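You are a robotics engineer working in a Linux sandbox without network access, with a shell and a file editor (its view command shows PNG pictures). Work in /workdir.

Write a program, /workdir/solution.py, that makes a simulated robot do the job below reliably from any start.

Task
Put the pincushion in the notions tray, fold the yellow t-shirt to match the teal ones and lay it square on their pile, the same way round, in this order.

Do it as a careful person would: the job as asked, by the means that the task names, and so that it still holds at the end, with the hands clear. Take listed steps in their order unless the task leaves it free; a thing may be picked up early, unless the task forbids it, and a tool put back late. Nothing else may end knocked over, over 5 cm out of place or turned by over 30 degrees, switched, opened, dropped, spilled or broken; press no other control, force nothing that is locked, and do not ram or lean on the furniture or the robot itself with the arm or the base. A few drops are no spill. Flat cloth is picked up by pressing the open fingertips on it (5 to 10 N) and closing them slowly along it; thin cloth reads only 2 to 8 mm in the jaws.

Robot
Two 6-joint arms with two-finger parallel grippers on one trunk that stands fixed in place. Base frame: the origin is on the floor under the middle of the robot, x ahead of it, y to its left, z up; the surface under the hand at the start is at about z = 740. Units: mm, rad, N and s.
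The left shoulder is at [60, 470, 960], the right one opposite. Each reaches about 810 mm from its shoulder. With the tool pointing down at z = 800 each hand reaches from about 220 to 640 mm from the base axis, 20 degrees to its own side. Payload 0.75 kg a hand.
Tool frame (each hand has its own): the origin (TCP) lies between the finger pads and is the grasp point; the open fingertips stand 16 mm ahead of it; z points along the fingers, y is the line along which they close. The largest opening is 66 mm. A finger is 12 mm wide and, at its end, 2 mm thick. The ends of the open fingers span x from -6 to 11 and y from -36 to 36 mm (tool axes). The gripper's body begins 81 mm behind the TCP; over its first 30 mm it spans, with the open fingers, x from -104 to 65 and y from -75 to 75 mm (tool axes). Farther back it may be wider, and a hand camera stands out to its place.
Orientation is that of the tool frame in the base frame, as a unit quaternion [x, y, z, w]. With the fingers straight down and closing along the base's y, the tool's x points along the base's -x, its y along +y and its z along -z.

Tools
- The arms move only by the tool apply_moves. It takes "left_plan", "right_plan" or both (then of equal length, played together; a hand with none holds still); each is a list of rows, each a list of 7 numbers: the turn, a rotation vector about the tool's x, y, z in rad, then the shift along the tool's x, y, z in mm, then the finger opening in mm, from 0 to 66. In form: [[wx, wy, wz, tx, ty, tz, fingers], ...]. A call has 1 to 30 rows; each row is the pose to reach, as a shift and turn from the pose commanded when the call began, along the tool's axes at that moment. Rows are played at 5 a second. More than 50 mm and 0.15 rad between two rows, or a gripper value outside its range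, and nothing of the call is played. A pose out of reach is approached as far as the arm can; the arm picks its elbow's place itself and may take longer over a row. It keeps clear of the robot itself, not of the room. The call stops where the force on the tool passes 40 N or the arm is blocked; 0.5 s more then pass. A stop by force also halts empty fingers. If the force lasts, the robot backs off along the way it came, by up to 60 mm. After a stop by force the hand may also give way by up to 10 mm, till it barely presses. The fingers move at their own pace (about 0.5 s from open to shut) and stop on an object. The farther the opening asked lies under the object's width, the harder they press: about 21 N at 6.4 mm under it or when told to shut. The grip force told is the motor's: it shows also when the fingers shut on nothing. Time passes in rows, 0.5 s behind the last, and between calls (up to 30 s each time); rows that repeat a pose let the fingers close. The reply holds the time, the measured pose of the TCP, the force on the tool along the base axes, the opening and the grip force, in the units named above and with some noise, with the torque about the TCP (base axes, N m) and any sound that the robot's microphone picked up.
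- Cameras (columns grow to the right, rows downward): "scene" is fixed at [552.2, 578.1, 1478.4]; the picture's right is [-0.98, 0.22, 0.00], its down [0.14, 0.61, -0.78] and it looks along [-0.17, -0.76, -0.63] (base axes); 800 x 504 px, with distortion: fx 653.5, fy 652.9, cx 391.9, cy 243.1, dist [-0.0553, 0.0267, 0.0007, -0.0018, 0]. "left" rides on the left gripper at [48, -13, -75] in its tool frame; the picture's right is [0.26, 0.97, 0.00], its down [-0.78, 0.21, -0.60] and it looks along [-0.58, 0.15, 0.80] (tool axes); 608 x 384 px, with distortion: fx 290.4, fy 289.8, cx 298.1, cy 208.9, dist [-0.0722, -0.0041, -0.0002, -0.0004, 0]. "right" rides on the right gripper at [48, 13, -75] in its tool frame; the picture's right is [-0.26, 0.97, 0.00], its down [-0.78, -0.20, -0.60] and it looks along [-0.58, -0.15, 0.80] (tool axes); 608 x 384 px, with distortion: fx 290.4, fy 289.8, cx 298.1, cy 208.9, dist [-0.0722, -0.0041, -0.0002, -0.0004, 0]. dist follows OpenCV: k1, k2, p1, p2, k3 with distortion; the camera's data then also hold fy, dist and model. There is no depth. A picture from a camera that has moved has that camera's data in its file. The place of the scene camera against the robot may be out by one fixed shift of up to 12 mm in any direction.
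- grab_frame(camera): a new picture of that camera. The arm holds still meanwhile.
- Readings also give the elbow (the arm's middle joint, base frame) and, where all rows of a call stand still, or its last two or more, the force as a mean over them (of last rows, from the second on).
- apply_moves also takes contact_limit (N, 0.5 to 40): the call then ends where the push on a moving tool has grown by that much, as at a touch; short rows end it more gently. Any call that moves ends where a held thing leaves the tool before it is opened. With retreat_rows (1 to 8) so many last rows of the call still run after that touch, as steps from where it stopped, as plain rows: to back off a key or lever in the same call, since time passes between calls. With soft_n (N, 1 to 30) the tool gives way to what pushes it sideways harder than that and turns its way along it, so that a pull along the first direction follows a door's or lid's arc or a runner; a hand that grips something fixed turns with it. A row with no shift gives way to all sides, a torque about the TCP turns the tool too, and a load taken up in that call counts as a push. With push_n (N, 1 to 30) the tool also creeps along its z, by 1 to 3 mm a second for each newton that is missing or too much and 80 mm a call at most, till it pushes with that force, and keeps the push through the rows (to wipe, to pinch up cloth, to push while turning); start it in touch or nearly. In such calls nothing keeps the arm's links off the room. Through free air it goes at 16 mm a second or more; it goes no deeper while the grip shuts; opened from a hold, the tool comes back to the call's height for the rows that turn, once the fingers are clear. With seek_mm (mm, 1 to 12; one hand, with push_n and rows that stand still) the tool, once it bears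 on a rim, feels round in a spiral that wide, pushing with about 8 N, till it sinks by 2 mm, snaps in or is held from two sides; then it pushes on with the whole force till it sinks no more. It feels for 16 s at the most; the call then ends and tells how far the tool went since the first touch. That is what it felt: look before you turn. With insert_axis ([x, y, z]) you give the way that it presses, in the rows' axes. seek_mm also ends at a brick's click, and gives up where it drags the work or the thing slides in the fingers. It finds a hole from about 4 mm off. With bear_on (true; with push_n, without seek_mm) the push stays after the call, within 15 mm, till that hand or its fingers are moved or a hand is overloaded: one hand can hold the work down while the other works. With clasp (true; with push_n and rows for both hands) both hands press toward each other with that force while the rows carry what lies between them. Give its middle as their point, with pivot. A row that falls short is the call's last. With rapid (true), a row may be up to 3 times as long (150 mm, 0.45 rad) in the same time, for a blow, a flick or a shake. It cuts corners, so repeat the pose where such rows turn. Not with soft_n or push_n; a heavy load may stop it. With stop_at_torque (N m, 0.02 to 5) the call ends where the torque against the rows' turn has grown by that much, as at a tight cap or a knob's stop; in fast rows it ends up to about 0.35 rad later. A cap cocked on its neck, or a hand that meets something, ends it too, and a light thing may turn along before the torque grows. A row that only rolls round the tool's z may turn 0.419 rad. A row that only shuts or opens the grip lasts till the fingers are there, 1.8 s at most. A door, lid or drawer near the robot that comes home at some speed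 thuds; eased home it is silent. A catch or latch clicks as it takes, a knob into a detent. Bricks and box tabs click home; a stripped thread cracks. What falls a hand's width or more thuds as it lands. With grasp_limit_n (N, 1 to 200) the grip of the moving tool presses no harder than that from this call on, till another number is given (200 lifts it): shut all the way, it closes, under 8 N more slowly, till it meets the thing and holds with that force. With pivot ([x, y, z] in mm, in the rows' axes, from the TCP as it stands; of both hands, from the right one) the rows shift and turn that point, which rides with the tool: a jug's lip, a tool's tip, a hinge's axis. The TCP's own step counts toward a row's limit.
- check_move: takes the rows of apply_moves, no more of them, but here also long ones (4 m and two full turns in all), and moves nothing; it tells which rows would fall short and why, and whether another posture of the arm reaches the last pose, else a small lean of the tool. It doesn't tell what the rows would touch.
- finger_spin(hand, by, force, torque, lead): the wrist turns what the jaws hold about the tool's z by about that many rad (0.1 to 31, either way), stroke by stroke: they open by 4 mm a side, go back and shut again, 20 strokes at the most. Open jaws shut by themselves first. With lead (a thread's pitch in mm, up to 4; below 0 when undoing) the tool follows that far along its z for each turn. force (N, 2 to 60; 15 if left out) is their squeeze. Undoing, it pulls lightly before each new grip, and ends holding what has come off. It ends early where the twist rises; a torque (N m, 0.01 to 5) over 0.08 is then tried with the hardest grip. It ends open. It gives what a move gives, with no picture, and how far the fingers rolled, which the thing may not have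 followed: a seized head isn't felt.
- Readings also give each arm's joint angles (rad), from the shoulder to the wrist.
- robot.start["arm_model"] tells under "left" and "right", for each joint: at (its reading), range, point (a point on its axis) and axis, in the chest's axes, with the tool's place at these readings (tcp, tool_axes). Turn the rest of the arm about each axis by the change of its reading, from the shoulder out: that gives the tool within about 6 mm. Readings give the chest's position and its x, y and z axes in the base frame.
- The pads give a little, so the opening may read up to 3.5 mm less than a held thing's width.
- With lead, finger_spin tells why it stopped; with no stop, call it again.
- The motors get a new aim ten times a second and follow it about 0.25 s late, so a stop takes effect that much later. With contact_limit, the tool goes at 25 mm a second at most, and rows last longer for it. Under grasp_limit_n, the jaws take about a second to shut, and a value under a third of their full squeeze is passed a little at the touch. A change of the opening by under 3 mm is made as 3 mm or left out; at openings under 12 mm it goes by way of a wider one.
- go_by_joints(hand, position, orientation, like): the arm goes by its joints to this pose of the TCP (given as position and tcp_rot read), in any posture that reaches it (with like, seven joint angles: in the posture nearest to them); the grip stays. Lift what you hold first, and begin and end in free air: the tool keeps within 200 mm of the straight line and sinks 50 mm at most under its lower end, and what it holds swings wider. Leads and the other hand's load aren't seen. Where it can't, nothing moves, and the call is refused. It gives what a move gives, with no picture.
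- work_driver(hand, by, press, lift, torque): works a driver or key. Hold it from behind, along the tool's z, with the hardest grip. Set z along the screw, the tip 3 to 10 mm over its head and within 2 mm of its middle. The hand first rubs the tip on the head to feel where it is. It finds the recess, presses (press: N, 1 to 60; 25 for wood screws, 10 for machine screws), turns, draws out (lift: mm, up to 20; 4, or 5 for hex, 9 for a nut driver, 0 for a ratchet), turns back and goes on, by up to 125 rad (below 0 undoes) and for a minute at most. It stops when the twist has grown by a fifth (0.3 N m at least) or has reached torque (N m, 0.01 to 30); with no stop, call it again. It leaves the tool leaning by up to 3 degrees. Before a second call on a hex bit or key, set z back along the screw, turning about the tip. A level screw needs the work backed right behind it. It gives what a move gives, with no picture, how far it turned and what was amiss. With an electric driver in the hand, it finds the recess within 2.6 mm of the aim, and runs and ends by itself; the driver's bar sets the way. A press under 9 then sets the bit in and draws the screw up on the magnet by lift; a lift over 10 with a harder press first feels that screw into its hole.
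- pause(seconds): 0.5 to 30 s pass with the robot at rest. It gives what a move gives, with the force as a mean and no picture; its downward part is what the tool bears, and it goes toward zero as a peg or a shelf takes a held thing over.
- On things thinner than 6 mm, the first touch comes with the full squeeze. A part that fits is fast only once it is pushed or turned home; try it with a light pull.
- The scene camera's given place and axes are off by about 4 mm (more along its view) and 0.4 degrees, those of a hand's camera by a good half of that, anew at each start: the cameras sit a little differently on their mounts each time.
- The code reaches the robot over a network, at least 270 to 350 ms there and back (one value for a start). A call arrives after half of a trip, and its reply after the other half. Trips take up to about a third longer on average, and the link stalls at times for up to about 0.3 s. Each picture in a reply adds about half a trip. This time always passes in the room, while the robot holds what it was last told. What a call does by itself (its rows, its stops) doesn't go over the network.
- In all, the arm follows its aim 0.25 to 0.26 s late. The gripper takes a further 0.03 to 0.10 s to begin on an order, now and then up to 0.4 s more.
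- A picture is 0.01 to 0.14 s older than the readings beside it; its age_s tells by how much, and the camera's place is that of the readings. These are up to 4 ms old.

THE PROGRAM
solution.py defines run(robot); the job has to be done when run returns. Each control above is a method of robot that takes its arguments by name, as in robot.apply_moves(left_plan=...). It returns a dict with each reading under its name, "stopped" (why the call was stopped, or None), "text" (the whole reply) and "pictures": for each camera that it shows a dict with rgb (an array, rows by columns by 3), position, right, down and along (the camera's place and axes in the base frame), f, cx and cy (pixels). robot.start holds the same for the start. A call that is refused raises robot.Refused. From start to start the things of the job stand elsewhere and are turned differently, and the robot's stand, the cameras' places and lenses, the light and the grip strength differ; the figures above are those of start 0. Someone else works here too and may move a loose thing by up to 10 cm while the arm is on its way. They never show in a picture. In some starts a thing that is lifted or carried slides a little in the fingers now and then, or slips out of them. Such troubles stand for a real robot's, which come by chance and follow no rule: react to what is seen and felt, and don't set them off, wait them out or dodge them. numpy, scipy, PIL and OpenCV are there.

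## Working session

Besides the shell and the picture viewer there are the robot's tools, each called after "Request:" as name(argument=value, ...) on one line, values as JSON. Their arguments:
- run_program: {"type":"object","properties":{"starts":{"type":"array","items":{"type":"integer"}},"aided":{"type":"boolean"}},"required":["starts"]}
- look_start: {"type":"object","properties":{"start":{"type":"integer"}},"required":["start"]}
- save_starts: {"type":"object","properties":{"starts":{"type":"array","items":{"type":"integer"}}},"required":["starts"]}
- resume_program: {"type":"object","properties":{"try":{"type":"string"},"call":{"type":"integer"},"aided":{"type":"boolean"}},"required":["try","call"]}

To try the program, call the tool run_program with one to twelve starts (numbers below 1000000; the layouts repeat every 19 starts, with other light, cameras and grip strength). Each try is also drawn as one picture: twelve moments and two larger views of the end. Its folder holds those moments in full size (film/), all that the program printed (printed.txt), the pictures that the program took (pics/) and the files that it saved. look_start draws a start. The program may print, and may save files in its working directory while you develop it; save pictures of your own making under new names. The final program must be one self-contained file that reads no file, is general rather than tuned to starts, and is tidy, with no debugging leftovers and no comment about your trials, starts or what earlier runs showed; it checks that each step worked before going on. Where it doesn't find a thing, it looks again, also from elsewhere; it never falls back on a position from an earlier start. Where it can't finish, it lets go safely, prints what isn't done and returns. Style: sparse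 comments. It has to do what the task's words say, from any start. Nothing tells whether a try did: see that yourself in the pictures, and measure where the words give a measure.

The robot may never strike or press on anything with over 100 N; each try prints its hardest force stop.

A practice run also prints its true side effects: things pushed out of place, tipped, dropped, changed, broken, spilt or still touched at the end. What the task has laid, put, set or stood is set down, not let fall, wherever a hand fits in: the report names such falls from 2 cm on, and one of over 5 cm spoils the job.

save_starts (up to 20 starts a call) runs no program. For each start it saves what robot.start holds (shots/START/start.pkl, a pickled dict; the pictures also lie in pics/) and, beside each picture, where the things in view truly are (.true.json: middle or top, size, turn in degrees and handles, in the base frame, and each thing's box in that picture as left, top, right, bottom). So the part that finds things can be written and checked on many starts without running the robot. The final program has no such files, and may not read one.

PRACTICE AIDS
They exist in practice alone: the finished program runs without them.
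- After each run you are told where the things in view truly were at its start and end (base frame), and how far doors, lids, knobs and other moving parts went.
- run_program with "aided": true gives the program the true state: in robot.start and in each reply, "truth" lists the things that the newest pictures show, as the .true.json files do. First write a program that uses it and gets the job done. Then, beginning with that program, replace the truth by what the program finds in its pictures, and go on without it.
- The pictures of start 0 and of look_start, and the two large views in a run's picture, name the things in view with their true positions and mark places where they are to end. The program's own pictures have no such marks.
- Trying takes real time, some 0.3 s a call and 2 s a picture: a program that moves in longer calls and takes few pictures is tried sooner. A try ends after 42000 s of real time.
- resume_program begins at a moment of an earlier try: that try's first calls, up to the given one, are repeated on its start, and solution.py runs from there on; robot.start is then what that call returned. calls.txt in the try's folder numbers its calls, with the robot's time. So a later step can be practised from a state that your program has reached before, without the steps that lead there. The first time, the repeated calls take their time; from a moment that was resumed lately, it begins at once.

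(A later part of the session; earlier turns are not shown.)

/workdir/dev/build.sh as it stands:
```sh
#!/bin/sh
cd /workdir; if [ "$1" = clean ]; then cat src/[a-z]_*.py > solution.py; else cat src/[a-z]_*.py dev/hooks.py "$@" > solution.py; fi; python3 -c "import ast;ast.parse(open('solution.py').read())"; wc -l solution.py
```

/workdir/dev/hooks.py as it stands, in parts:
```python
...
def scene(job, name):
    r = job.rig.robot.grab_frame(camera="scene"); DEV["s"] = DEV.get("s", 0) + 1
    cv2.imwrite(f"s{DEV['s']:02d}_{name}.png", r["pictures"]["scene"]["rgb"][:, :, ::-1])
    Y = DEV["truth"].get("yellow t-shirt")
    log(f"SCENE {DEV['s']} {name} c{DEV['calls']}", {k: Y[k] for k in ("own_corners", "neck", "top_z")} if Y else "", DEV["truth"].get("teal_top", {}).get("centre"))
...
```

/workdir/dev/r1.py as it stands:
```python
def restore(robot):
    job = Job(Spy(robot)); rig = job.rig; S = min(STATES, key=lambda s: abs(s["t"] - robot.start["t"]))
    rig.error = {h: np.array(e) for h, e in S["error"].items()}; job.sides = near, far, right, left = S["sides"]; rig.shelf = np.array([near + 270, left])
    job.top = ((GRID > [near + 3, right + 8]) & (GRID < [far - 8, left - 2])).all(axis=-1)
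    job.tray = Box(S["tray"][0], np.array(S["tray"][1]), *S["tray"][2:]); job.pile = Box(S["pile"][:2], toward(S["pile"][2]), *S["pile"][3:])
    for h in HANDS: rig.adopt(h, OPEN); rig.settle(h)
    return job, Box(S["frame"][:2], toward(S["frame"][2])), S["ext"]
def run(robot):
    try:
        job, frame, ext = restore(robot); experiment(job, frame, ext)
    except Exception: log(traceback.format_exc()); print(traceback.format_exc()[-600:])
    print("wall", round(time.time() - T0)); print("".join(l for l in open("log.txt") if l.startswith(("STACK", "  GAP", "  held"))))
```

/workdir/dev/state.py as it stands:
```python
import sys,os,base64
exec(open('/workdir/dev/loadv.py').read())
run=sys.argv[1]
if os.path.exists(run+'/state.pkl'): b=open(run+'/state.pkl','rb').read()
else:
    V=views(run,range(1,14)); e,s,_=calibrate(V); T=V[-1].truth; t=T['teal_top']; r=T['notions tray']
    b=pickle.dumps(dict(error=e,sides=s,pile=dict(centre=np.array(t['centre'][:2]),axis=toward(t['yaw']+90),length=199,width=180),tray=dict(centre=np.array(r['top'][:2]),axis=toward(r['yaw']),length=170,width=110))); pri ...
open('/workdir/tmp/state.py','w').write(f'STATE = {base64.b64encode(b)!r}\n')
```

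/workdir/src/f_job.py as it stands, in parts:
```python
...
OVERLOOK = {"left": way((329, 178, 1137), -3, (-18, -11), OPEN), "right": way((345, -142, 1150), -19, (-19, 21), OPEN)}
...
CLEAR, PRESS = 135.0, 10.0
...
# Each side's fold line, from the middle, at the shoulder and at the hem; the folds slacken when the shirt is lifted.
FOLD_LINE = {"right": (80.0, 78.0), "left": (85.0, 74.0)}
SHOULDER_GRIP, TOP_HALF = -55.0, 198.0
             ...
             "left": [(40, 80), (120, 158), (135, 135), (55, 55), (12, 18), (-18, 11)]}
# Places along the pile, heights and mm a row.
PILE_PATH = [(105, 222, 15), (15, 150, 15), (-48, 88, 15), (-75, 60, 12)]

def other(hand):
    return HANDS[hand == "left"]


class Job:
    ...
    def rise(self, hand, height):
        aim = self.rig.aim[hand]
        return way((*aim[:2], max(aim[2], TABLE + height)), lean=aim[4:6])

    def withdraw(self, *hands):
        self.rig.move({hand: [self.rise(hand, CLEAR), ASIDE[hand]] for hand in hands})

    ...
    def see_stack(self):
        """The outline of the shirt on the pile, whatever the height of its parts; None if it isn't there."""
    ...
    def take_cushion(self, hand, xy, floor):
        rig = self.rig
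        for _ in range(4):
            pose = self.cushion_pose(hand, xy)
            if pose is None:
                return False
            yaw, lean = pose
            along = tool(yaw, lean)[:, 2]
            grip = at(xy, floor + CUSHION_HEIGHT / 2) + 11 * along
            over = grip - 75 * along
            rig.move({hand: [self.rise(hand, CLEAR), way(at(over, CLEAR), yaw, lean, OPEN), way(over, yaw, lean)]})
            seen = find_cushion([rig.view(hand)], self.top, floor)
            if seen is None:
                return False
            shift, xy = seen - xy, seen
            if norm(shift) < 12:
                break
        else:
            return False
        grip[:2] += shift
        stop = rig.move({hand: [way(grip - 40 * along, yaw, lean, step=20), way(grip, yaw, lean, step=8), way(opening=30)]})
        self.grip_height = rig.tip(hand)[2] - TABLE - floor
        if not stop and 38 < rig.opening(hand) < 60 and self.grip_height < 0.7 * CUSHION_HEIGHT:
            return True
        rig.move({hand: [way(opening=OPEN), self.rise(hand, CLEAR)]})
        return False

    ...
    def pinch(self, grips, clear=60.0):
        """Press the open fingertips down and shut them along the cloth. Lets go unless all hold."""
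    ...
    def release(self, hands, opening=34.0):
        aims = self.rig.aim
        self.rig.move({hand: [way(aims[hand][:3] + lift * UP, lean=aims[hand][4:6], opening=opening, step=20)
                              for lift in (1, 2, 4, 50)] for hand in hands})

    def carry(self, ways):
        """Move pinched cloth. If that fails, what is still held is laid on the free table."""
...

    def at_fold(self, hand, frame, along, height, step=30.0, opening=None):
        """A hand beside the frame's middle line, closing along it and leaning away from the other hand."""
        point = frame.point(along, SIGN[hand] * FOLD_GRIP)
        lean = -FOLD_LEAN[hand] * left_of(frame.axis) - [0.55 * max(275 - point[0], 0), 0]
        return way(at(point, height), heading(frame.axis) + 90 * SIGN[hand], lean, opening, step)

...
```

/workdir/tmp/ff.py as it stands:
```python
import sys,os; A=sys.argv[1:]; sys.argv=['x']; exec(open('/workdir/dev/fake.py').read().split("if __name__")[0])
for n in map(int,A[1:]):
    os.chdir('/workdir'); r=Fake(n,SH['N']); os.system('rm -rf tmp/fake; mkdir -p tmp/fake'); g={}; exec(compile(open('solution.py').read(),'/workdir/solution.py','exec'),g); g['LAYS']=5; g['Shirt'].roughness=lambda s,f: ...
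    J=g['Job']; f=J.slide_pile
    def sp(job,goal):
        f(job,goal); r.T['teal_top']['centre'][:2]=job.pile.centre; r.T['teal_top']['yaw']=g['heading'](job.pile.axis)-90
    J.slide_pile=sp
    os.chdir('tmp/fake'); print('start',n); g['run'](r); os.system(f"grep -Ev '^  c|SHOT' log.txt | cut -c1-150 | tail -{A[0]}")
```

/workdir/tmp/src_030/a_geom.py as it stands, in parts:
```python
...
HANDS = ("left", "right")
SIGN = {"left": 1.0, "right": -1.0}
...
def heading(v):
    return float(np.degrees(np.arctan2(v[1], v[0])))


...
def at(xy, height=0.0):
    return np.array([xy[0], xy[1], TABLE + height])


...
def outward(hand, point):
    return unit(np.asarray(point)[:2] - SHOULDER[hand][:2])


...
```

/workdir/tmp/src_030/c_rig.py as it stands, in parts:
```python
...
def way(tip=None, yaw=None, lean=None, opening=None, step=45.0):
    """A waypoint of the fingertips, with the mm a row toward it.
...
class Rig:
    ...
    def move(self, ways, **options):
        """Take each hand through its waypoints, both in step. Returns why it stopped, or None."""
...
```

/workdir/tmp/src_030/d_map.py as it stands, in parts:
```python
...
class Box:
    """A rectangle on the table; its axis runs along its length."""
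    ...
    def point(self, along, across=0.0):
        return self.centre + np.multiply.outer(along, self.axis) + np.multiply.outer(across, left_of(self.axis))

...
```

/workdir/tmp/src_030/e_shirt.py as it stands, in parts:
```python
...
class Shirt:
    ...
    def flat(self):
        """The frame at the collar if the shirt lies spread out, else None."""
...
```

View /workdir/tmp/a.png

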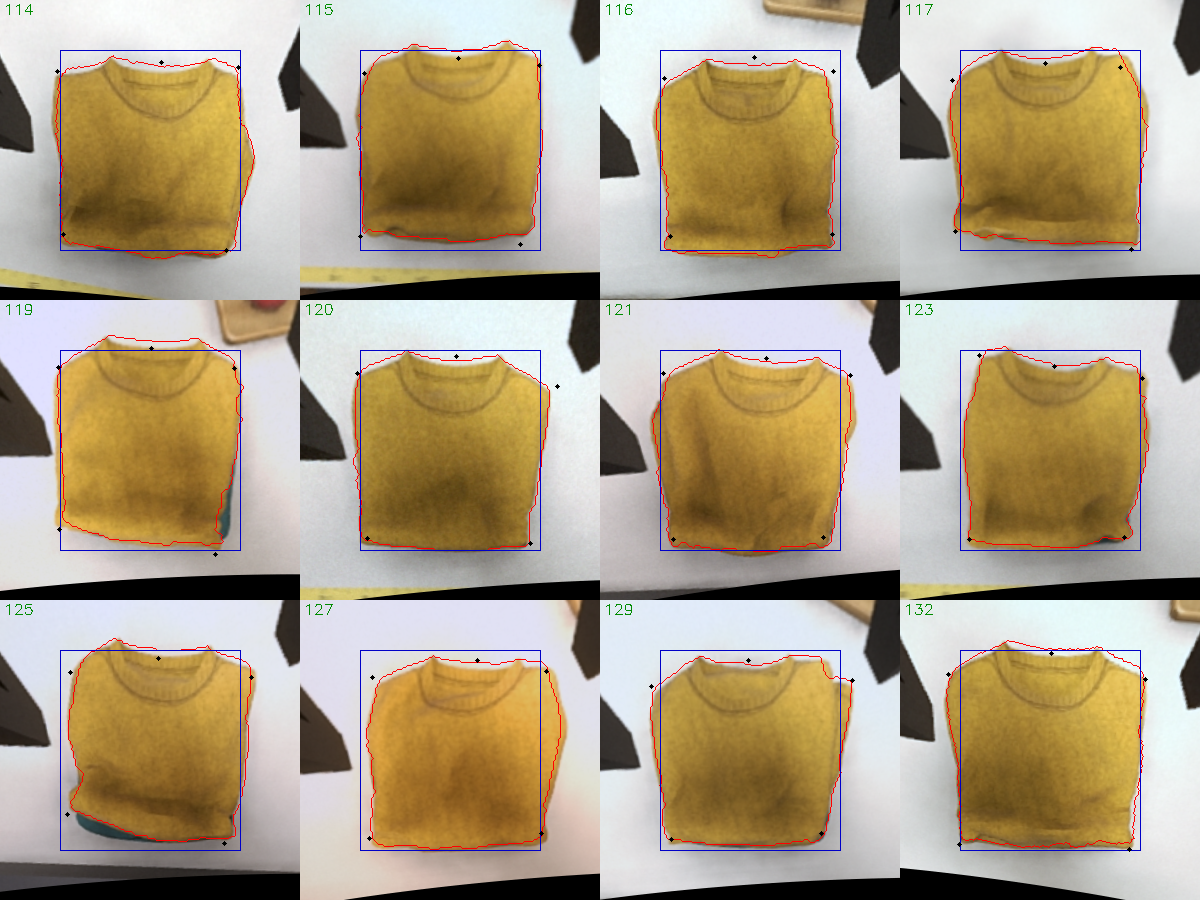

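View /workdir/runs/031_start115/film.png

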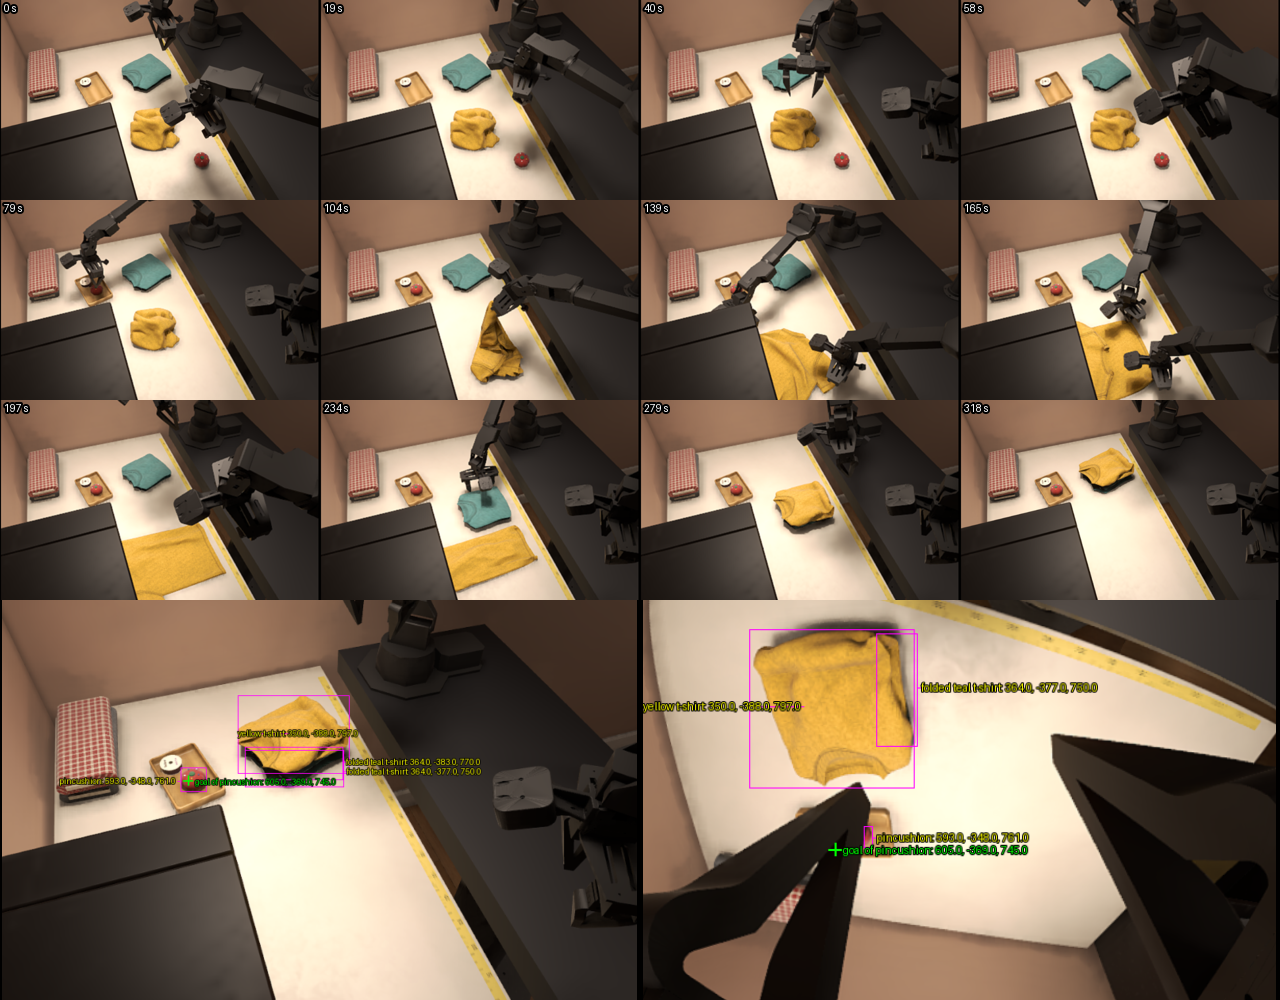

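```bash
cd /workdir && python3 - <<'E'
import glob,cv2,numpy as np
ims=[]
for n in (114,115,116,117,119,120,121,123,125,127,129,132):
    f=sorted(glob.glob(f'runs/031_start{n}/film/*.png'))[-1]
    im=cv2.imread(f); b,g,r=[im[...,i].astype(float) for i in range(3)]
    m=((b<0.45*g)&(g>0.6*r)&(r>120)).astype(np.uint8); m=cv2.erode(m,np.ones((9,9)))
    k,l,st,c=cv2.connectedComponentsWithStats(m); j=1+st[1:,4].argmax(); x,y=map(int,c[j]); 
    p=cv2.copyMakeBorder(im,100,100,100,100,0)[y+100-60:y+100+70,x+100-90:x+100+90]; p=cv2.resize(p,None,fx=2,fy=2,interpolation=cv2.INTER_CUBIC)
    cv2.putText(p,str(n),(3,14),0,0.5,(0,140,0),1); ims.append(p)
print(im.shape)
cv2.imwrite('tmp/a.png',np.vstack([np.hstack(ims[i:i+4]) for i in range(0,12,4)]))
E
```

```text
Traceback (most recent call last):
  File "<stdin>", line 7, in <module>
ValueError: attempt to get argmax of an empty sequence
```

View /workdir/tmp/a.png

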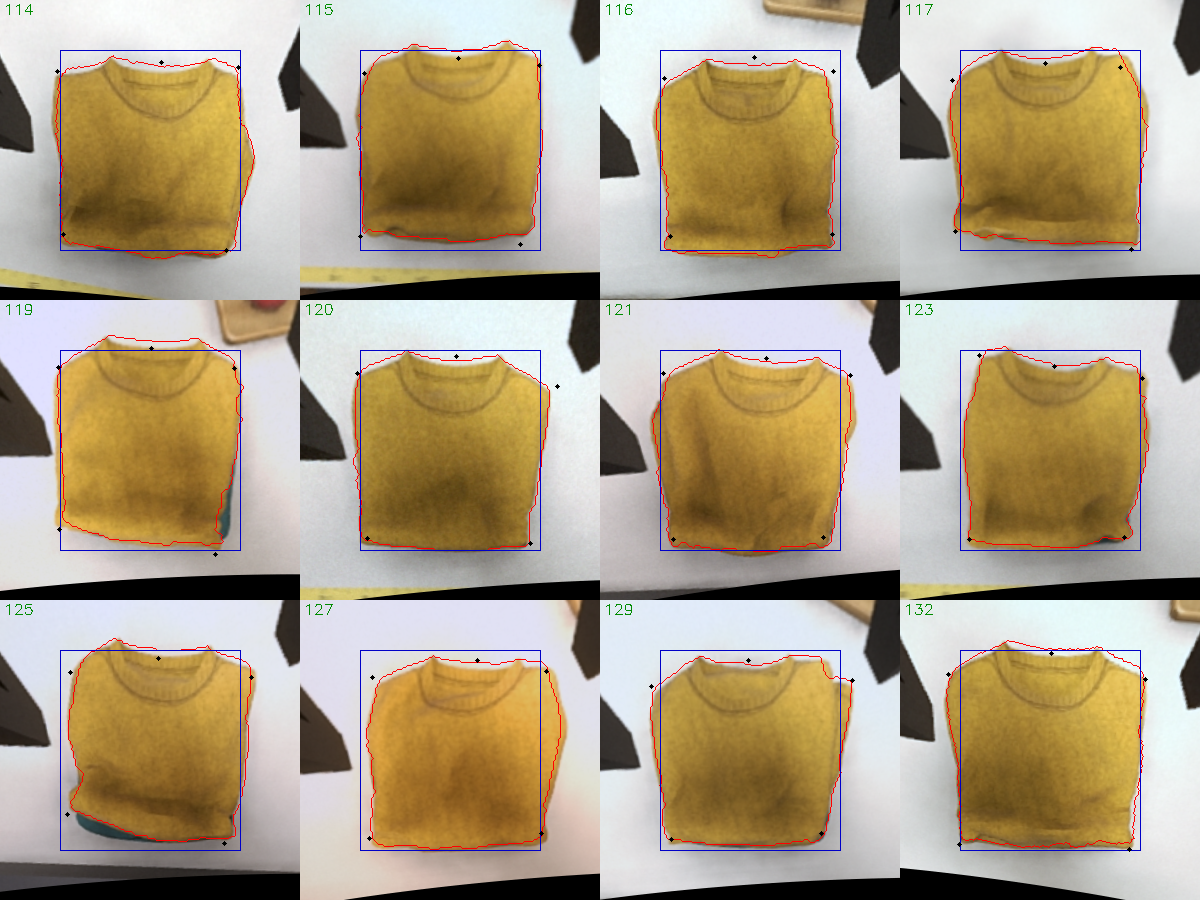

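```bash
cd /workdir && cat > dev/endview.py <<'E'
import sys,glob,cv2,numpy as np
run=sys.argv[1]; ims=[]
for d in sorted(glob.glob(f'runs/{run}_start*')):
    n=d.split('start')[1]
    if len(sys.argv)>2 and n not in sys.argv[2].split(','): continue
    im=cv2.imread(sorted(glob.glob(d+'/film/*.png'))[-1]); f=im.astype(float); w=np.percentile(f.reshape(-1,3),92,axis=0); b,g,r=np.moveaxis(f/w,-1,0)
    m=cv2.erode(((b<0.62*g)&(g>0.6*r)&(r>.35)).astype(np.uint8),np.ones((7,7))); m[im.shape[0]*3//5:]=0
    k,l,st,c=cv2.connectedComponentsWithStats(m)
    x,y=map(int,c[1+st[1:,4].argmax()]) if k>1 else (400,150)
    s=im.shape[1]/800; a,bb=int(90*s),int(62*s)
    p=cv2.copyMakeBorder(im,200,200,200,200,0)[y+200-bb:y+200+bb+10,x+200-a:x+200+a]; p=cv2.resize(p,(360,268),interpolation=cv2.INTER_CUBIC)
    cv2.putText(p,n,(3,14),0,0.5,(0,140,0),1); ims.append(p)
while len(ims)%4: ims.append(0*ims[0])
cv2.imwrite('tmp/a.png',np.vstack([np.hstack(ims[i:i+4]) for i in range(0,len(ims),4)])); print(im.shape)
E
python3 dev/endview.py 031
```

```text
(400, 640, 3)
```

View /workdir/tmp/a.png

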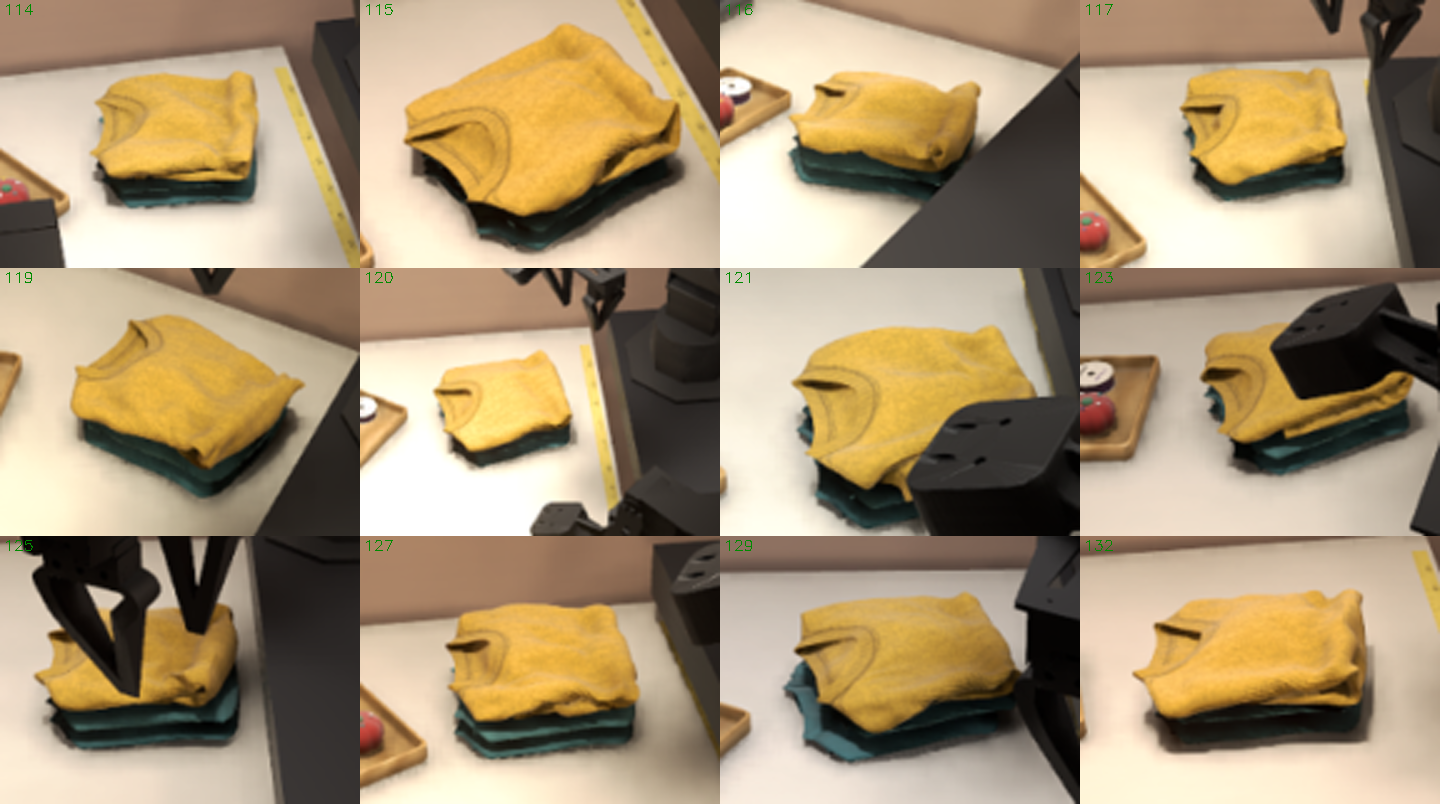

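```bash
cd /workdir && for r in 023 022; do grep -h "^STACK" runs/${r}_*/log.txt | grep -o "top [0-9]*" | tr '\n' ' '; echo; done; grep -h "^STACK\|^SCENE" runs/029_*/log.txt runs/030_*/log.txt | cut -c1-250; grep -h "^SHOT" runs/031_start115/log.txt | grep -o "'top_z': [0-9.]*"; sed -n '/> lay_on_pile/,/< lay_on_pile/p' runs/031_start115/log.txt | cut -c1-260; cat dev/mkres.py; grep -H "NOTE strip" runs/031_*/log.txt | sed 's/runs.031_//; s/.log.txt:NOTE//' | cut -c1-200
```

```text
top 820 top 795 top 819 top 819 top 826 top 826 top 833 top 833 top 813 top 814 top 827 top 827 top 831 top 831 
top 820 top 819 top 814 top 815 top 825 top 825 top 820 top 820 top 827 top 827 top 823 top 823 top 821 top 821 
SCENE 1 hang c8 {'own_corners': [[445.0, -120.0, 820.0], [474.0, -182.0, 838.0], [463.0, -135.0, 893.0], [499.0, -157.0, 874.0]], 'neck': [514.0, -154.0, 824.0], 'top_z': 1022.0} [360.0, -174.0, 770.0]
SCENE 2 half c10 {'own_corners': [[418.0, -101.0, 797.0], [436.0, -190.0, 782.0], [391.0, -149.0, 790.0], [427.0, -163.0, 782.0]], 'neck': [470.0, -166.0, 752.0], 'top_z': 917.0} [360.0, -174.0, 770.0]
SCENE 3 done c13 {'own_corners': [[415.0, -104.0, 798.0], [419.0, -195.0, 786.0], [380.0, -153.0, 792.0], [409.0, -170.0, 796.0]], 'neck': [452.0, -169.0, 782.0], 'top_z': 823.0} [360.0, -174.0, 770.0]
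STACK stack v3 c20 untidy 0.76 ext [-100.  -92.  104.   91.] gaps 0.13 est [ 2. -3.] 0 corners [[76, -96], [85, 73], [-88, 76], [-97, -79]] neck [ 91. -11.] top 823.0 own [[66, 59], [54, -31], [23, 17], [49, -5]] [([360.0, -174.0], 10.0), ([356.0, -1
SCENE 1 hang c8 {'own_corners': [[466.0, -101.0, 822.0], [476.0, -190.0, 831.0], [460.0, -134.0, 882.0], [494.0, -172.0, 884.0]], 'neck': [506.0, -161.0, 829.0], 'top_z': 1026.0} [360.0, -174.0, 770.0]
SCENE 2 half c10 {'own_corners': [[427.0, -90.0, 787.0], [432.0, -195.0, 782.0], [399.0, -139.0, 789.0], [427.0, -174.0, 786.0]], 'neck': [468.0, -167.0, 760.0], 'top_z': 920.0} [360.0, -174.0, 770.0]
SCENE 3 done c13 {'own_corners': [[420.0, -89.0, 796.0], [426.0, -195.0, 782.0], [387.0, -141.0, 790.0], [408.0, -181.0, 803.0]], 'neck': [449.0, -166.0, 782.0], 'top_z': 820.0} [360.0, -174.0, 770.0]
STACK stack v3 c20 untidy 0.79 ext [-103.  -93.  102.   93.] gaps 0.12 est [ 2. -3.] 0 corners [[72, -93], [83, 73], [-89, 80], [-96, -78]] neck [89. -8.] top 820.0 own [[74, 73], [61, -32], [32, 28], [46, -15]] [([360.0, -174.0], 10.0), ([356.0, -18
'top_z': 839.0
'top_z': 795.0
'top_z': 776.0
'top_z': 773.0
'top_z': 776.0
'top_z': 764.0
'top_z': 775.0
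> lay_on_pile c111
  c112 t=249.0 w=1446 | r [345, -142, 1150, -19, -19, 21, 66] err [-0.1 -0.6  1.1] F [-9 -6 -7] op 65.9 
PINCH {'left': ([446.0, 76.0], 'A@96'), 'right': ([450.0, -20.0], 'B@104')}
  c113 t=254.7 w=1452 | l [446, 76, 762, 93, 1, -30, 64] err [0.8 0.6 1.1] F [-5  3  2] op 65.9 | r [450, -20, 762, -87, -1, 18, 64] err [-0.6 -0.2 -1. ] F [0 0 2] op 65.9 
  c114 t=258.4 w=1515 | l [443, 79, 732, 93, 1, -30, 0] err [ 8.  -1.8 11.6] F [-3  4  6] op 6.2 | r [448, -22, 732, -87, -1, 18, 0] err [ 2.8  8.5 12.7] F [-3 -2  8] op 6.5 
  held True
  c115 t=263.6 w=1636 | l [486, -122, 995, 90, 16, -52, 0] err [-2.1 -1.6 -0.7] F [-6  8 -1] op 4.6 | r [486, -218, 995, -90, 0, 18, 0] err [-1.   0.5 -0.2] F [8 6 1] op 6.2 
  c116 t=268.7 w=1758 | l [291, -122, 800, 90, 0, -30, 0] err [1.7 1.6 0.8] F [ 3 -8 -2] op 4.6 | r [291, -218, 800, -90, 0, 18, 0] err [ 0.1 -0.7  0.1] F [2 0 3] op 6.2 
  c117 t=270.7 w=1804 | l [291, -122, 850, 90, 0, -30, 40] err [-1.  -0.3  1.9] F [ 0 -1 -4] op 39.7 | r [291, -218, 850, -90, 0, 18, 40] err [1.1 2.1 0.6] F [ 0 -1 -4] op 40.2 
< lay_on_pile True
import sys,re,pickle,numpy as np
# mkres.py run_dir:nth ...  -> tmp/state.py for resuming right before that lay_on_pile
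out=[]
for a in sys.argv[1:]:
    d,nth=a.split(':'); L=open(d+'/log.txt').read().split('\n'); i=[k for k,l in enumerate(L) if l.startswith('> lay_on_pile')][int(nth)]
    S=pickle.load(open(d+'/state.pkl','rb')); num=lambda s:list(map(float,re.findall(r'-?[\d.]+',s)))
    p=num(next(l for l in L[i::-1] if l.startswith('PILE'))); n=num(next(l for l in L[i::-1] if l.startswith('NOTE strip')))
    c=int(num(L[i])[0]); t=float(open(d+'/calls.txt').read().split('\n')[c-1].split()[1])
    out.append(f"dict(t={t}, error={ {k:v.tolist() for k,v in S['error'].items()} }, sides={list(map(float,S['sides']))}, tray={[S['tray']['centre'].tolist(),S['tray']['axis'].tolist(),float(S['tray']['length']),float(S['tray']['width'])]}, pile={p[:5]}, frame={n[:3]}, ext={n[-2:]})")
    print(d,c,t)
open('tmp/state.py','w').write('STATES = ['+',\n'.join(out)+']\n')
start114 strip True [642.5  32.4] 1.6 [[-83, -82, -81, -82, -83, -83, -84, -85], [79, 80, 81, 80, 79, 78, 82, 81]] [-383.    -1.3]
start115 strip True [646.7  37.3] 2.6 [[-80, -80, -80, -80, -79, -79, -81, -81], [76, 80, 81, 81, 81, 79, 83, 81]] [-385.9   -0.7]
start116 strip True [652.6  11.5] -1.4 [[-66, -69, -70, -71, -68, -63, -62, -57], [67, 70, 72, 75, 78, 81, 86, 87]] [-394.1  -10.1]
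start116 strip True [646.7  36.7] 3.7 [[-71, -74, -78, -81, -81, -84, -85, -81], [74, 75, 75, 74, 72, 70, 70, 68]] [-387.8    0.5]
start117 strip True [652.6   7.6] -1.4 [[-68, -75, -82, -83, -84, -81, -80, -77], [72, 75, 82, 87, 90, 93, 96, 97]] [-392.3   -3.7]
start119 strip True [657.5  -4.4] -3.4 [[-64, -69, -69, -71, -74, -72, -72, -68], [70, 69, 70, 74, 80, 85, 93, 99]] [-390.4   -9.2]
start120 strip True [642.4  28. ] 2.1 [[-66, -71, -75, -78, -82, -85, -89, -90], [73, 75, 75, 78, 79, 79, 84, 84]] [-386.8    3.1]
start121 strip True [643.7  32.4] 1.4 [[-72, -79, -82, -85, -88, -91, -92, -89], [74, 79, 82, 85, 84, 85, 88, 87]] [-387.4    1.3]
start121 strip True [637.3  37. ] 3.1 [[-79, -79, -83, -84, -84, -84, -86, -86], [86, 85, 81, 79, 77, 76, 78, 77]] [-385.7    0.8]
start123 strip True [636.3  23.6] 4.2 [[-81, -82, -83, -82, -81, -82, -83, -79], [82, 83, 82, 79, 76, 75, 76, 73]] [-386.5   -5.1]
start125 strip True [649.   16.2] -1.0 [[-68, -76, -79, -82, -86, -85, -86, -83], [70, 73, 77, 80, 80, 81, 82, 81]] [-390.9   -3.8]
start127 strip True [646.2  32.1] 3.0 [[-73, -79, -83, -87, -89, -89, -89, -89], [76, 78, 80, 80, 79, 78, 81, 77]] [-386.2    2.5]
start127 strip True [648.1  25.8] 1.2 [[-75, -80, -82, -87, -90, -91, -92, -87], [81, 81, 82, 81, 78, 75, 74, 74]] [-389.7    0.6]
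start129 strip True [647.   56.6] 0.1 [[-62, -72, -80, -82, -86, -84, -82, -78], [72, 76, 80, 84, 86, 90, 96, 96]] [-393.    -8.9]
start129 strip True [641.4  59.4] 3.5 [[-63, -74, -82, -89, -93, -93, -91, -88], [77, 77, 77, 78, 77, 77, 81, 82]] [-383.1   14.1]
start129 strip True [642.4  37.3] 0.5 [[-74, -76, -81, -83, -86, -84, -84, -85], [74, 78, 79, 81, 81, 80, 82, 81]] [-385.8    4.1]
start129 strip True [649.6  50.8] 2.9 [[-76, -74, -74, -76, -76, -73, -72, -70], [69, 71, 76, 79, 82, 85, 90, 93]] [-393.2    0.7]
start132 strip True [642.3  30.1] 2.5 [[-73, -79, -83, -91, -94, -96, -98, -98], [81, 82, 82, 82, 80, 78, 79, 77]] [-387.5    1.8]
start132 strip True [646.1  16.7] -2.0 [[-67, -71, -78, -81, -81, -82, -82, -81], [72, 75, 75, 80, 81, 85, 88, 89]] [-388.7   -1. ]
```

```bash
cd /workdir && python3 dev/mkres.py runs/031_start115:0 runs/031_start120:0 && cat > tmp/x.py <<'E'
def lay(job, frame, ext, path):
    along, pile = ext[1] - TOP_HALF, Box(job.pile.point(2, 3), job.pile.axis)
    job.rig.move({"right": [job.rise("right", CLEAR), OVERLOOK["right"]]})
    job.pinch({hand: job.at_fold(hand, frame, along, 0, 45, 64) for hand in HANDS})
    lift = [(frame, along, 12), (frame, along + 30, 130), (frame, along + 60, 255), (pile, 120, 255, 25)]
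    for steps in (lift, [(pile, *step) for step in path]):
        job.carry({hand: [job.at_fold(hand, *step) for step in steps] for hand in HANDS})
    return pile
def both(job, pile, steps):
    job.rig.move({hand: [job.at_fold(hand, pile, *step) for step in steps] for hand in HANDS})
def look(job, name):
    job.withdraw(*HANDS); scene(job, name); job.see_stack()
def pat(job, pile, u, z, vs=(45, -45)):
    for v in vs:
        p = pile.point(u, v); yaw = heading(pile.axis)
        job.rig.move({"right": [job.rise("right", 110), way(at(p, 110), yaw, None, 56), way(at(p, z), step=10), way(at(p, z)), way(at(p, 110), step=20)]})
E
cat > tmp/v.py <<'E'
def experiment(job, frame, ext):
    pile = lay(job, frame, ext, PILE_PATH)
    both(job, pile, [(-75, 61, 12, 44), (-75, 62, 12, 44), (-75, 63, 12, 44), (-110, 66, 8), (-118, 110, 15)])
    look(job, "sweep")
    job.withdraw("left"); pat(job, pile, -88, 56); look(job, "pat")
E
dev/build.sh tmp/state.py dev/r1.py tmp/x.py tmp/v.py
```

```text
runs/031_start115 111 245.4
runs/031_start120 136 305.7
1536 solution.py
```

Request:
resume_program(try="031_start115", call=111, aided=true)

```text
start 115: the program ran to its end; ended at 313 s after 29 calls; force stops 0; side effects: tee pile was pushed out of place; picture: runs/032_start115/film.png
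truly, at the start (base frame, mm): pincushion middle [306.0, 87.0, 756.0], turned 37.0 degrees; notions tray top [605.0, -369.0, 745.0], turned -76.0 degrees; yellow t-shirt middle [426.0, -86.0, 770.0], its own corners (two of the hem, then the upper outer ends) [[381.0, -121.0, 741.0], [370.0, -58.0, 741.0], [375.0, -3.0, 741.0], [474.0, -87.0, 741.0]], the middle of its top edge [396.0, -42.0, 772.0], 21% lying open; folded teal t-shirt middle [365.0, -385.0, 770.0], turned -70.0 degrees; folded teal t-shirt middle [362.0, -389.0, 750.0], turned -72.0 degrees; notions tray middle [605.0, -369.0, 751.0], turned -76.0 degrees
truly, at the end (base frame, mm): pincushion middle [593.0, -348.0, 761.0], turned -17.0 degrees; notions tray top [605.0, -369.0, 745.0], turned -76.0 degrees; yellow t-shirt middle [336.0, -170.0, 795.0], its own corners (two of the hem, then the upper outer ends) [[395.0, -138.0, 783.0], [402.0, -212.0, 785.0], [374.0, -167.0, 795.0], [397.0, -173.0, 801.0]], the middle of its top edge [442.0, -182.0, 782.0], 30% lying open; folded teal t-shirt middle [357.0, -168.0, 770.0], turned -89.0 degrees; folded teal t-shirt middle [354.0, -178.0, 750.0], turned -91.0 degrees
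wall 1928
  held True
STACK stack v3 c17 untidy 0.52 ext [-108.  -91.   94.   97.] gaps 0.09 est [ 7. -5.] -1 corners [[70, -94], [71, 91], [-106, 86], [-103, -72]] neck [ 85. -15.] top 823.0 own [[39, 28], [44, -45], [17, 1], [41, -6]] [([357.0, -168.0], 1.0), ([354.0, -178.0], -1.0)]
STACK stack v6 c29 untidy 0.74 ext [-112.  -91.   94.   97.] gaps 0.1 est [ 7. -5.] -1 corners [[71, -93], [71, 91], [-108, 85], [-108, -72]] neck [ 85. -15.] top 822.0 own [[39, 29], [44, -45], [17, 1], [40, -6]] [([357.0, -168.0], 1.0), ([354.0, -178.0], -1.0)]
```

```bash
cd /workdir && cat > dev/cmp.py <<'E'
import sys,glob,cv2,numpy as np
rows=[]
for d in sys.argv[1:]:
    for s,k in zip(sorted(glob.glob(f'runs/{d}/s[0-9]*.png')),sorted(glob.glob(f'runs/{d}/k[0-9]*.png'))):
        im=cv2.imread(s); f=im.astype(float); w=np.percentile(f.reshape(-1,3),92,axis=0); b,g,r=np.moveaxis(f/w,-1,0)
        m=cv2.erode(((b<0.62*g)&(g>0.6*r)&(r>.35)).astype(np.uint8),np.ones((9,9))); n,l,st,c=cv2.connectedComponentsWithStats(m); x,y=map(int,c[1+st[1:,4].argmax()])
        p=cv2.copyMakeBorder(im,200,200,200,200,0)[y+200-70:y+200+80,x+200-95:x+200+95]; p=cv2.resize(p,(380,300),interpolation=cv2.INTER_CUBIC)
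        cv2.putText(p,d[:3]+s.split('/')[-1],(3,14),0,0.5,(0,140,0),1); rows.append(np.hstack([p,cv2.imread(k)]))
if len(rows)%2: rows.append(0*rows[0])
cv2.imwrite('tmp/a.png',np.vstack([np.hstack(rows[i:i+2]) for i in range(0,len(rows),2)]))
E
python3 dev/cmp.py 032_start115; grep "^  c" runs/032_start115/log.txt | cut -c1-230 | sed -n '5,30p'
```

```text
  c7 t=270.8 w=1738 | l [291, -122, 800, 90, 0, -30, 0] err [0.5 0.1 3. ] F [ 3 -7 -1] op 6.2 | r [291, -218, 800, -90, 0, 18, 0] err [-0.5 -0.6  0.4] F [2 1 3] op 6.2 
  c8 t=274.1 w=1821 | l [248, -122, 850, 90, -15, -30, 44] err [-0.2 -0.1  0.4] F [-2 -1 -4] op 44.0 | r [248, -218, 850, -90, -15, 18, 44] err [0.1 0.3 0. ] F [ 1  0 -4] op 44.3 
  c9 t=279.1 w=1825 | l [260, 260, 1100, -30, 0, 0, 66] err [-0.6 -0.9  1.9] F [ 0 -1 -4] op 65.1 | r [260, -260, 1100, 30, 0, 0, 66] err [-0.3 -0.8  1. ] F [-3 -3 -3] op 65.9 
  c11 t=280.8 w=1827 | l [260, 260, 1100, -30, 0, 0, 66] err [-0.4 -0.5  2.3] F [ 0 -1 -2] op 65.1 
  c12 t=283.4 w=1829 | r [291, -29, 1070, -20, -10, 7, 66] err [-1.1  0.2 -1.8] F [ -6 -10  -6] op 65.9 
  c14 t=286.1 w=1831 | r [341, -167, 1070, 20, -11, -4, 66] err [ 0.7 -0.9 -1.1] F [8 8 4] op 65.9 
  c16 t=288.9 w=1834 | r [314, -279, 1070, 60, -6, -10, 66] err [0.9 2.1 0.1] F [5 4 3] op 65.9 
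  c18 t=291.4 w=1837 | l [260, 260, 1100, -30, 0, 0, 66] err [-0.1 -0.3  3.8] F [ 0 -2 -1] op 65.1 
  c19 t=297.0 w=1878 | r [278, -125, 850, 0, 0, 0, 56] err [-0.6  1.7  0.5] F [ 1  1 -4] op 57.0 
  c20 t=300.6 w=1916 | r [278, -215, 850, 0, 0, 0, 56] err [ 0.2  1.4 -0.2] F [ 0  0 -3] op 55.9 
  c21 t=302.9 w=1918 | l [260, 260, 1100, -30, 0, 0, 66] err [ 0.3 -0.   4.9] F [ 1 -2 -1] op 65.1 | r [260, -260, 1100, 30, 0, 0, 66] err [-0.7  1.1 -0. ] F [ 0  1 -4] op 65.9 
  c23 t=304.6 w=1920 | l [260, 260, 1100, -30, 0, 0, 66] err [0.3 0.1 5.1] F [ 0  0 -1] op 65.1 
  c24 t=307.2 w=1922 | r [291, -29, 1070, -20, -10, 7, 66] err [-1.5 -0.4 -0.5] F [ -7 -10  -6] op 65.9 
  c26 t=310.0 w=1924 | r [341, -167, 1070, 20, -11, -4, 66] err [-0.5 -1.5 -0.5] F [8 7 4] op 65.9 
  c28 t=312.8 w=1927 | r [314, -279, 1070, 60, -6, -10, 66] err [ 0.6  0.8 -0.6] F [4 5 4] op 65.9 
```

View /workdir/tmp/a.png

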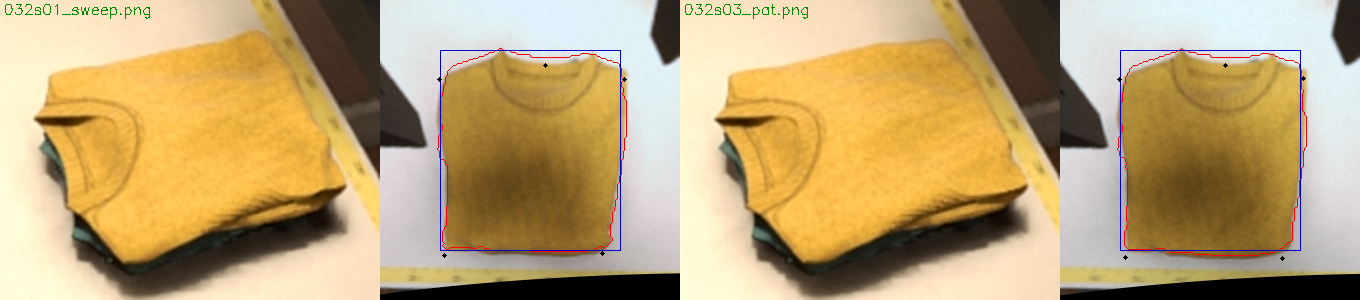

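```bash
cd /workdir && cat >> tmp/x.py <<'E'
def both2(job, pile, steps):
    global FOLD_GRIP
    out = {h: [] for h in HANDS}
    for v, *step in steps:
        FOLD_GRIP = v
        for h in HANDS: out[h].append(job.at_fold(h, pile, *step))
    job.rig.move(out)
E
cat > tmp/v.py <<'E'
def experiment(job, frame, ext):
    pile = lay(job, frame, ext, [(u + 8, z, s) for u, z, s in PILE_PATH])
    both2(job, pile, [(48, -67, 61, 12, 44), (48, -67, 62, 12, 44), (48, -67, 63, 12, 44), (70, -102, 64, 8), (74, -110, 110, 15)])
    look(job, "sweep")
E
dev/build.sh tmp/state.py dev/r1.py tmp/x.py tmp/v.py
```

```text
1542 solution.py
```

Request:
resume_program(try="031_start115", call=111, aided=true)

```text
start 115: the program ran to its end; ended at 294 s after 18 calls; force stops 0; side effects: tee pile was pushed out of place; picture: runs/033_start115/film.png
truly, at the start (base frame, mm): pincushion middle [306.0, 87.0, 756.0], turned 37.0 degrees; notions tray top [605.0, -369.0, 745.0], turned -76.0 degrees; yellow t-shirt middle [426.0, -86.0, 770.0], its own corners (two of the hem, then the upper outer ends) [[381.0, -121.0, 741.0], [370.0, -58.0, 741.0], [375.0, -3.0, 741.0], [474.0, -87.0, 741.0]], the middle of its top edge [396.0, -42.0, 772.0], 21% lying open; folded teal t-shirt middle [365.0, -385.0, 770.0], turned -70.0 degrees; folded teal t-shirt middle [362.0, -389.0, 750.0], turned -72.0 degrees; notions tray middle [605.0, -369.0, 751.0], turned -76.0 degrees
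truly, at the end (base frame, mm): pincushion middle [593.0, -348.0, 761.0], turned -17.0 degrees; notions tray top [605.0, -369.0, 745.0], turned -76.0 degrees; yellow t-shirt middle [344.0, -170.0, 798.0], its own corners (two of the hem, then the upper outer ends) [[380.0, -123.0, 785.0], [416.0, -213.0, 789.0], [388.0, -172.0, 789.0], [407.0, -171.0, 805.0]], the middle of its top edge [452.0, -181.0, 782.0], 29% lying open; folded teal t-shirt middle [357.0, -168.0, 770.0], turned -89.0 degrees; folded teal t-shirt middle [354.0, -178.0, 750.0], turned -91.0 degrees
wall 461
  held True
STACK stack v3 c18 untidy 0.5 ext [-100.  -91.  102.   97.] gaps 0.09 est [ 7. -5.] -1 corners [[81, -94], [78, 91], [-84, 87], [-90, -76]] neck [ 95. -15.] top 823.0 own [[24, 45], [58, -46], [31, -5], [50, -4]] [([357.0, -168.0], 1.0), ([354.0, -178.0], -1.0)]
```

```bash
cd /workdir && python3 dev/cmp.py 032_start115 033_start115
```

```text
(no output)
```

View /workdir/tmp/a.png

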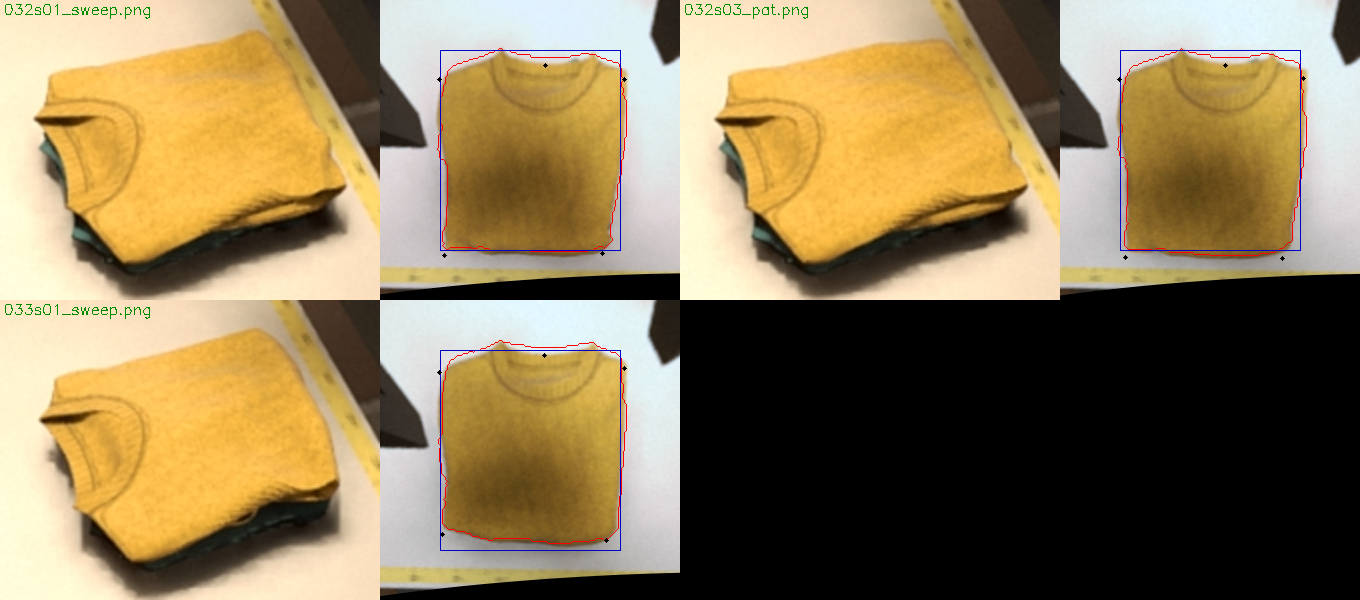

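```bash
cd /workdir && python3 - <<'E'
s=open('src/f_job.py').read()
s=s.replace('''FOLD_LINE = {"right": (80.0, 78.0), "left": (85.0, 74.0)}''','''FOLD_LINE = {"right": (73.0, 86.0), "left": (79.0, 81.0)}''')
old=s[s.index('# Places along the pile, heights and mm a row.'):s.index('\n\ndef other(hand)')]
new='''# Places along the pile, heights and mm a row; the stroke also has the opening and a step outward.
PILE_PATH = [(111, 222, 15), (21, 150, 15), (-42, 88, 15), (-69, 60, 12)]
STROKE = [(-69, 61, 12, 44), (-69, 62, 12), (-69, 63, 12), (-104, 64, 8, 44, 14), (-112, 110, 15, 44, 18)]
'''
s=s.replace(old,new)
s=s.replace('''def at_fold(self, hand, frame, along, height, step=30.0, opening=None):''','''def at_fold(self, hand, frame, along, height, step=30.0, opening=None, wider=0.0):''')
s=s.replace('''frame.point(along, SIGN[hand] * FOLD_GRIP)''','''frame.point(along, SIGN[hand] * (FOLD_GRIP + wider))''')
s=s.replace('''(pile, 120, 255, 25)]''','''(pile, 126, 255, 25)]''')
s=s.replace('''                return False
        self.release(HANDS, 40)
        return True
''','''                return False
        # The opened fingers stroke the pinched ridge flat.
        self.rig.move({hand: [self.at_fold(hand, pile, *step) for step in STROKE] for hand in HANDS})
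        return True
''')
open('src/f_job.py','w').write(s)
E
grep -n "PILE_PATH\|STROKE" src/f_job.py; dev/build.sh dev/z0.py && timeout 550 python3 tmp/ff.py 3 5 2>&1 | tail -6; grep -h "GAP\|TEXT" runs/031_*/log.txt | cut -c1-200 | sort | uniq -c | sort -rn | head -20; grep -c SEARCHED runs/031_*/log.txt
```

```text
25:PILE_PATH = [(111, 222, 15), (21, 150, 15), (-42, 88, 15), (-69, 60, 12)]
26:STROKE = [(-69, 61, 12, 44), (-69, 62, 12), (-69, 63, 12), (-104, 64, 8, 44, 14), (-112, 110, 15, 44, 18)]
507:        for steps in (lift, [(pile, *step) for step in PILE_PATH]):
511:        self.rig.move({hand: [self.at_fold(hand, pile, *step) for step in STROKE] for hand in HANDS})
1504 solution.py
PILE ([342.0, -428.0], -5.7, 208, 191) [([np.float64(337.25183731120376), np.float64(-432.07223526747936)], -5.698607733877196), ([325.0, -443.0], -8.
> let_go c173
< let_go None
start 5
Not done: the yellow t-shirt is not folded neatly on the pile in its place (the t-shirt could not be taken off the pile for another fold).
wall 21 t 409.49999999999994
      2   TEXT ['right hand out of reach, approached as far as the arm can: row 28 (row 28: joint 2 at its end (1 is at the shoulder); short by 6.0 mm and 0.0 rad)']
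      2   TEXT ['right hand out of reach, approached as far as the arm can: row 1 (row 1: joint 2 at its end (1 is at the shoulder); short by 5.0 mm and 0.0 rad)']
      1   TEXT ['right hand out of reach, approached as far as the arm can: row 3 (row 3: joint 2 at its end (1 is at the shoulder); short by 5.0 mm and 0.0 rad)']
      1   TEXT ['right hand out of reach, approached as far as the arm can: row 28 (row 28: joint 2 at its end (1 is at the shoulder); short by 5.0 mm and 0.0 rad)']
      1   TEXT ['right hand out of reach, approached as far as the arm can: row 27 (row 27: joint 2 at its end (1 is at the shoulder); short by 4.0 mm and 0.0 rad)']
      1   TEXT ['right hand out of reach, approached as far as the arm can: row 27 (row 27: joint 2 at its end (1 is at the shoulder); short by 3.0 mm and 0.0 rad)']
runs/031_start114/log.txt:0
runs/031_start115/log.txt:0
runs/031_start116/log.txt:0
runs/031_start117/log.txt:0
runs/031_start119/log.txt:2
runs/031_start120/log.txt:0
runs/031_start121/log.txt:0
runs/031_start123/log.txt:0
runs/031_start125/log.txt:0
runs/031_start127/log.txt:0
runs/031_start129/log.txt:0
runs/031_start132/log.txt:0
```

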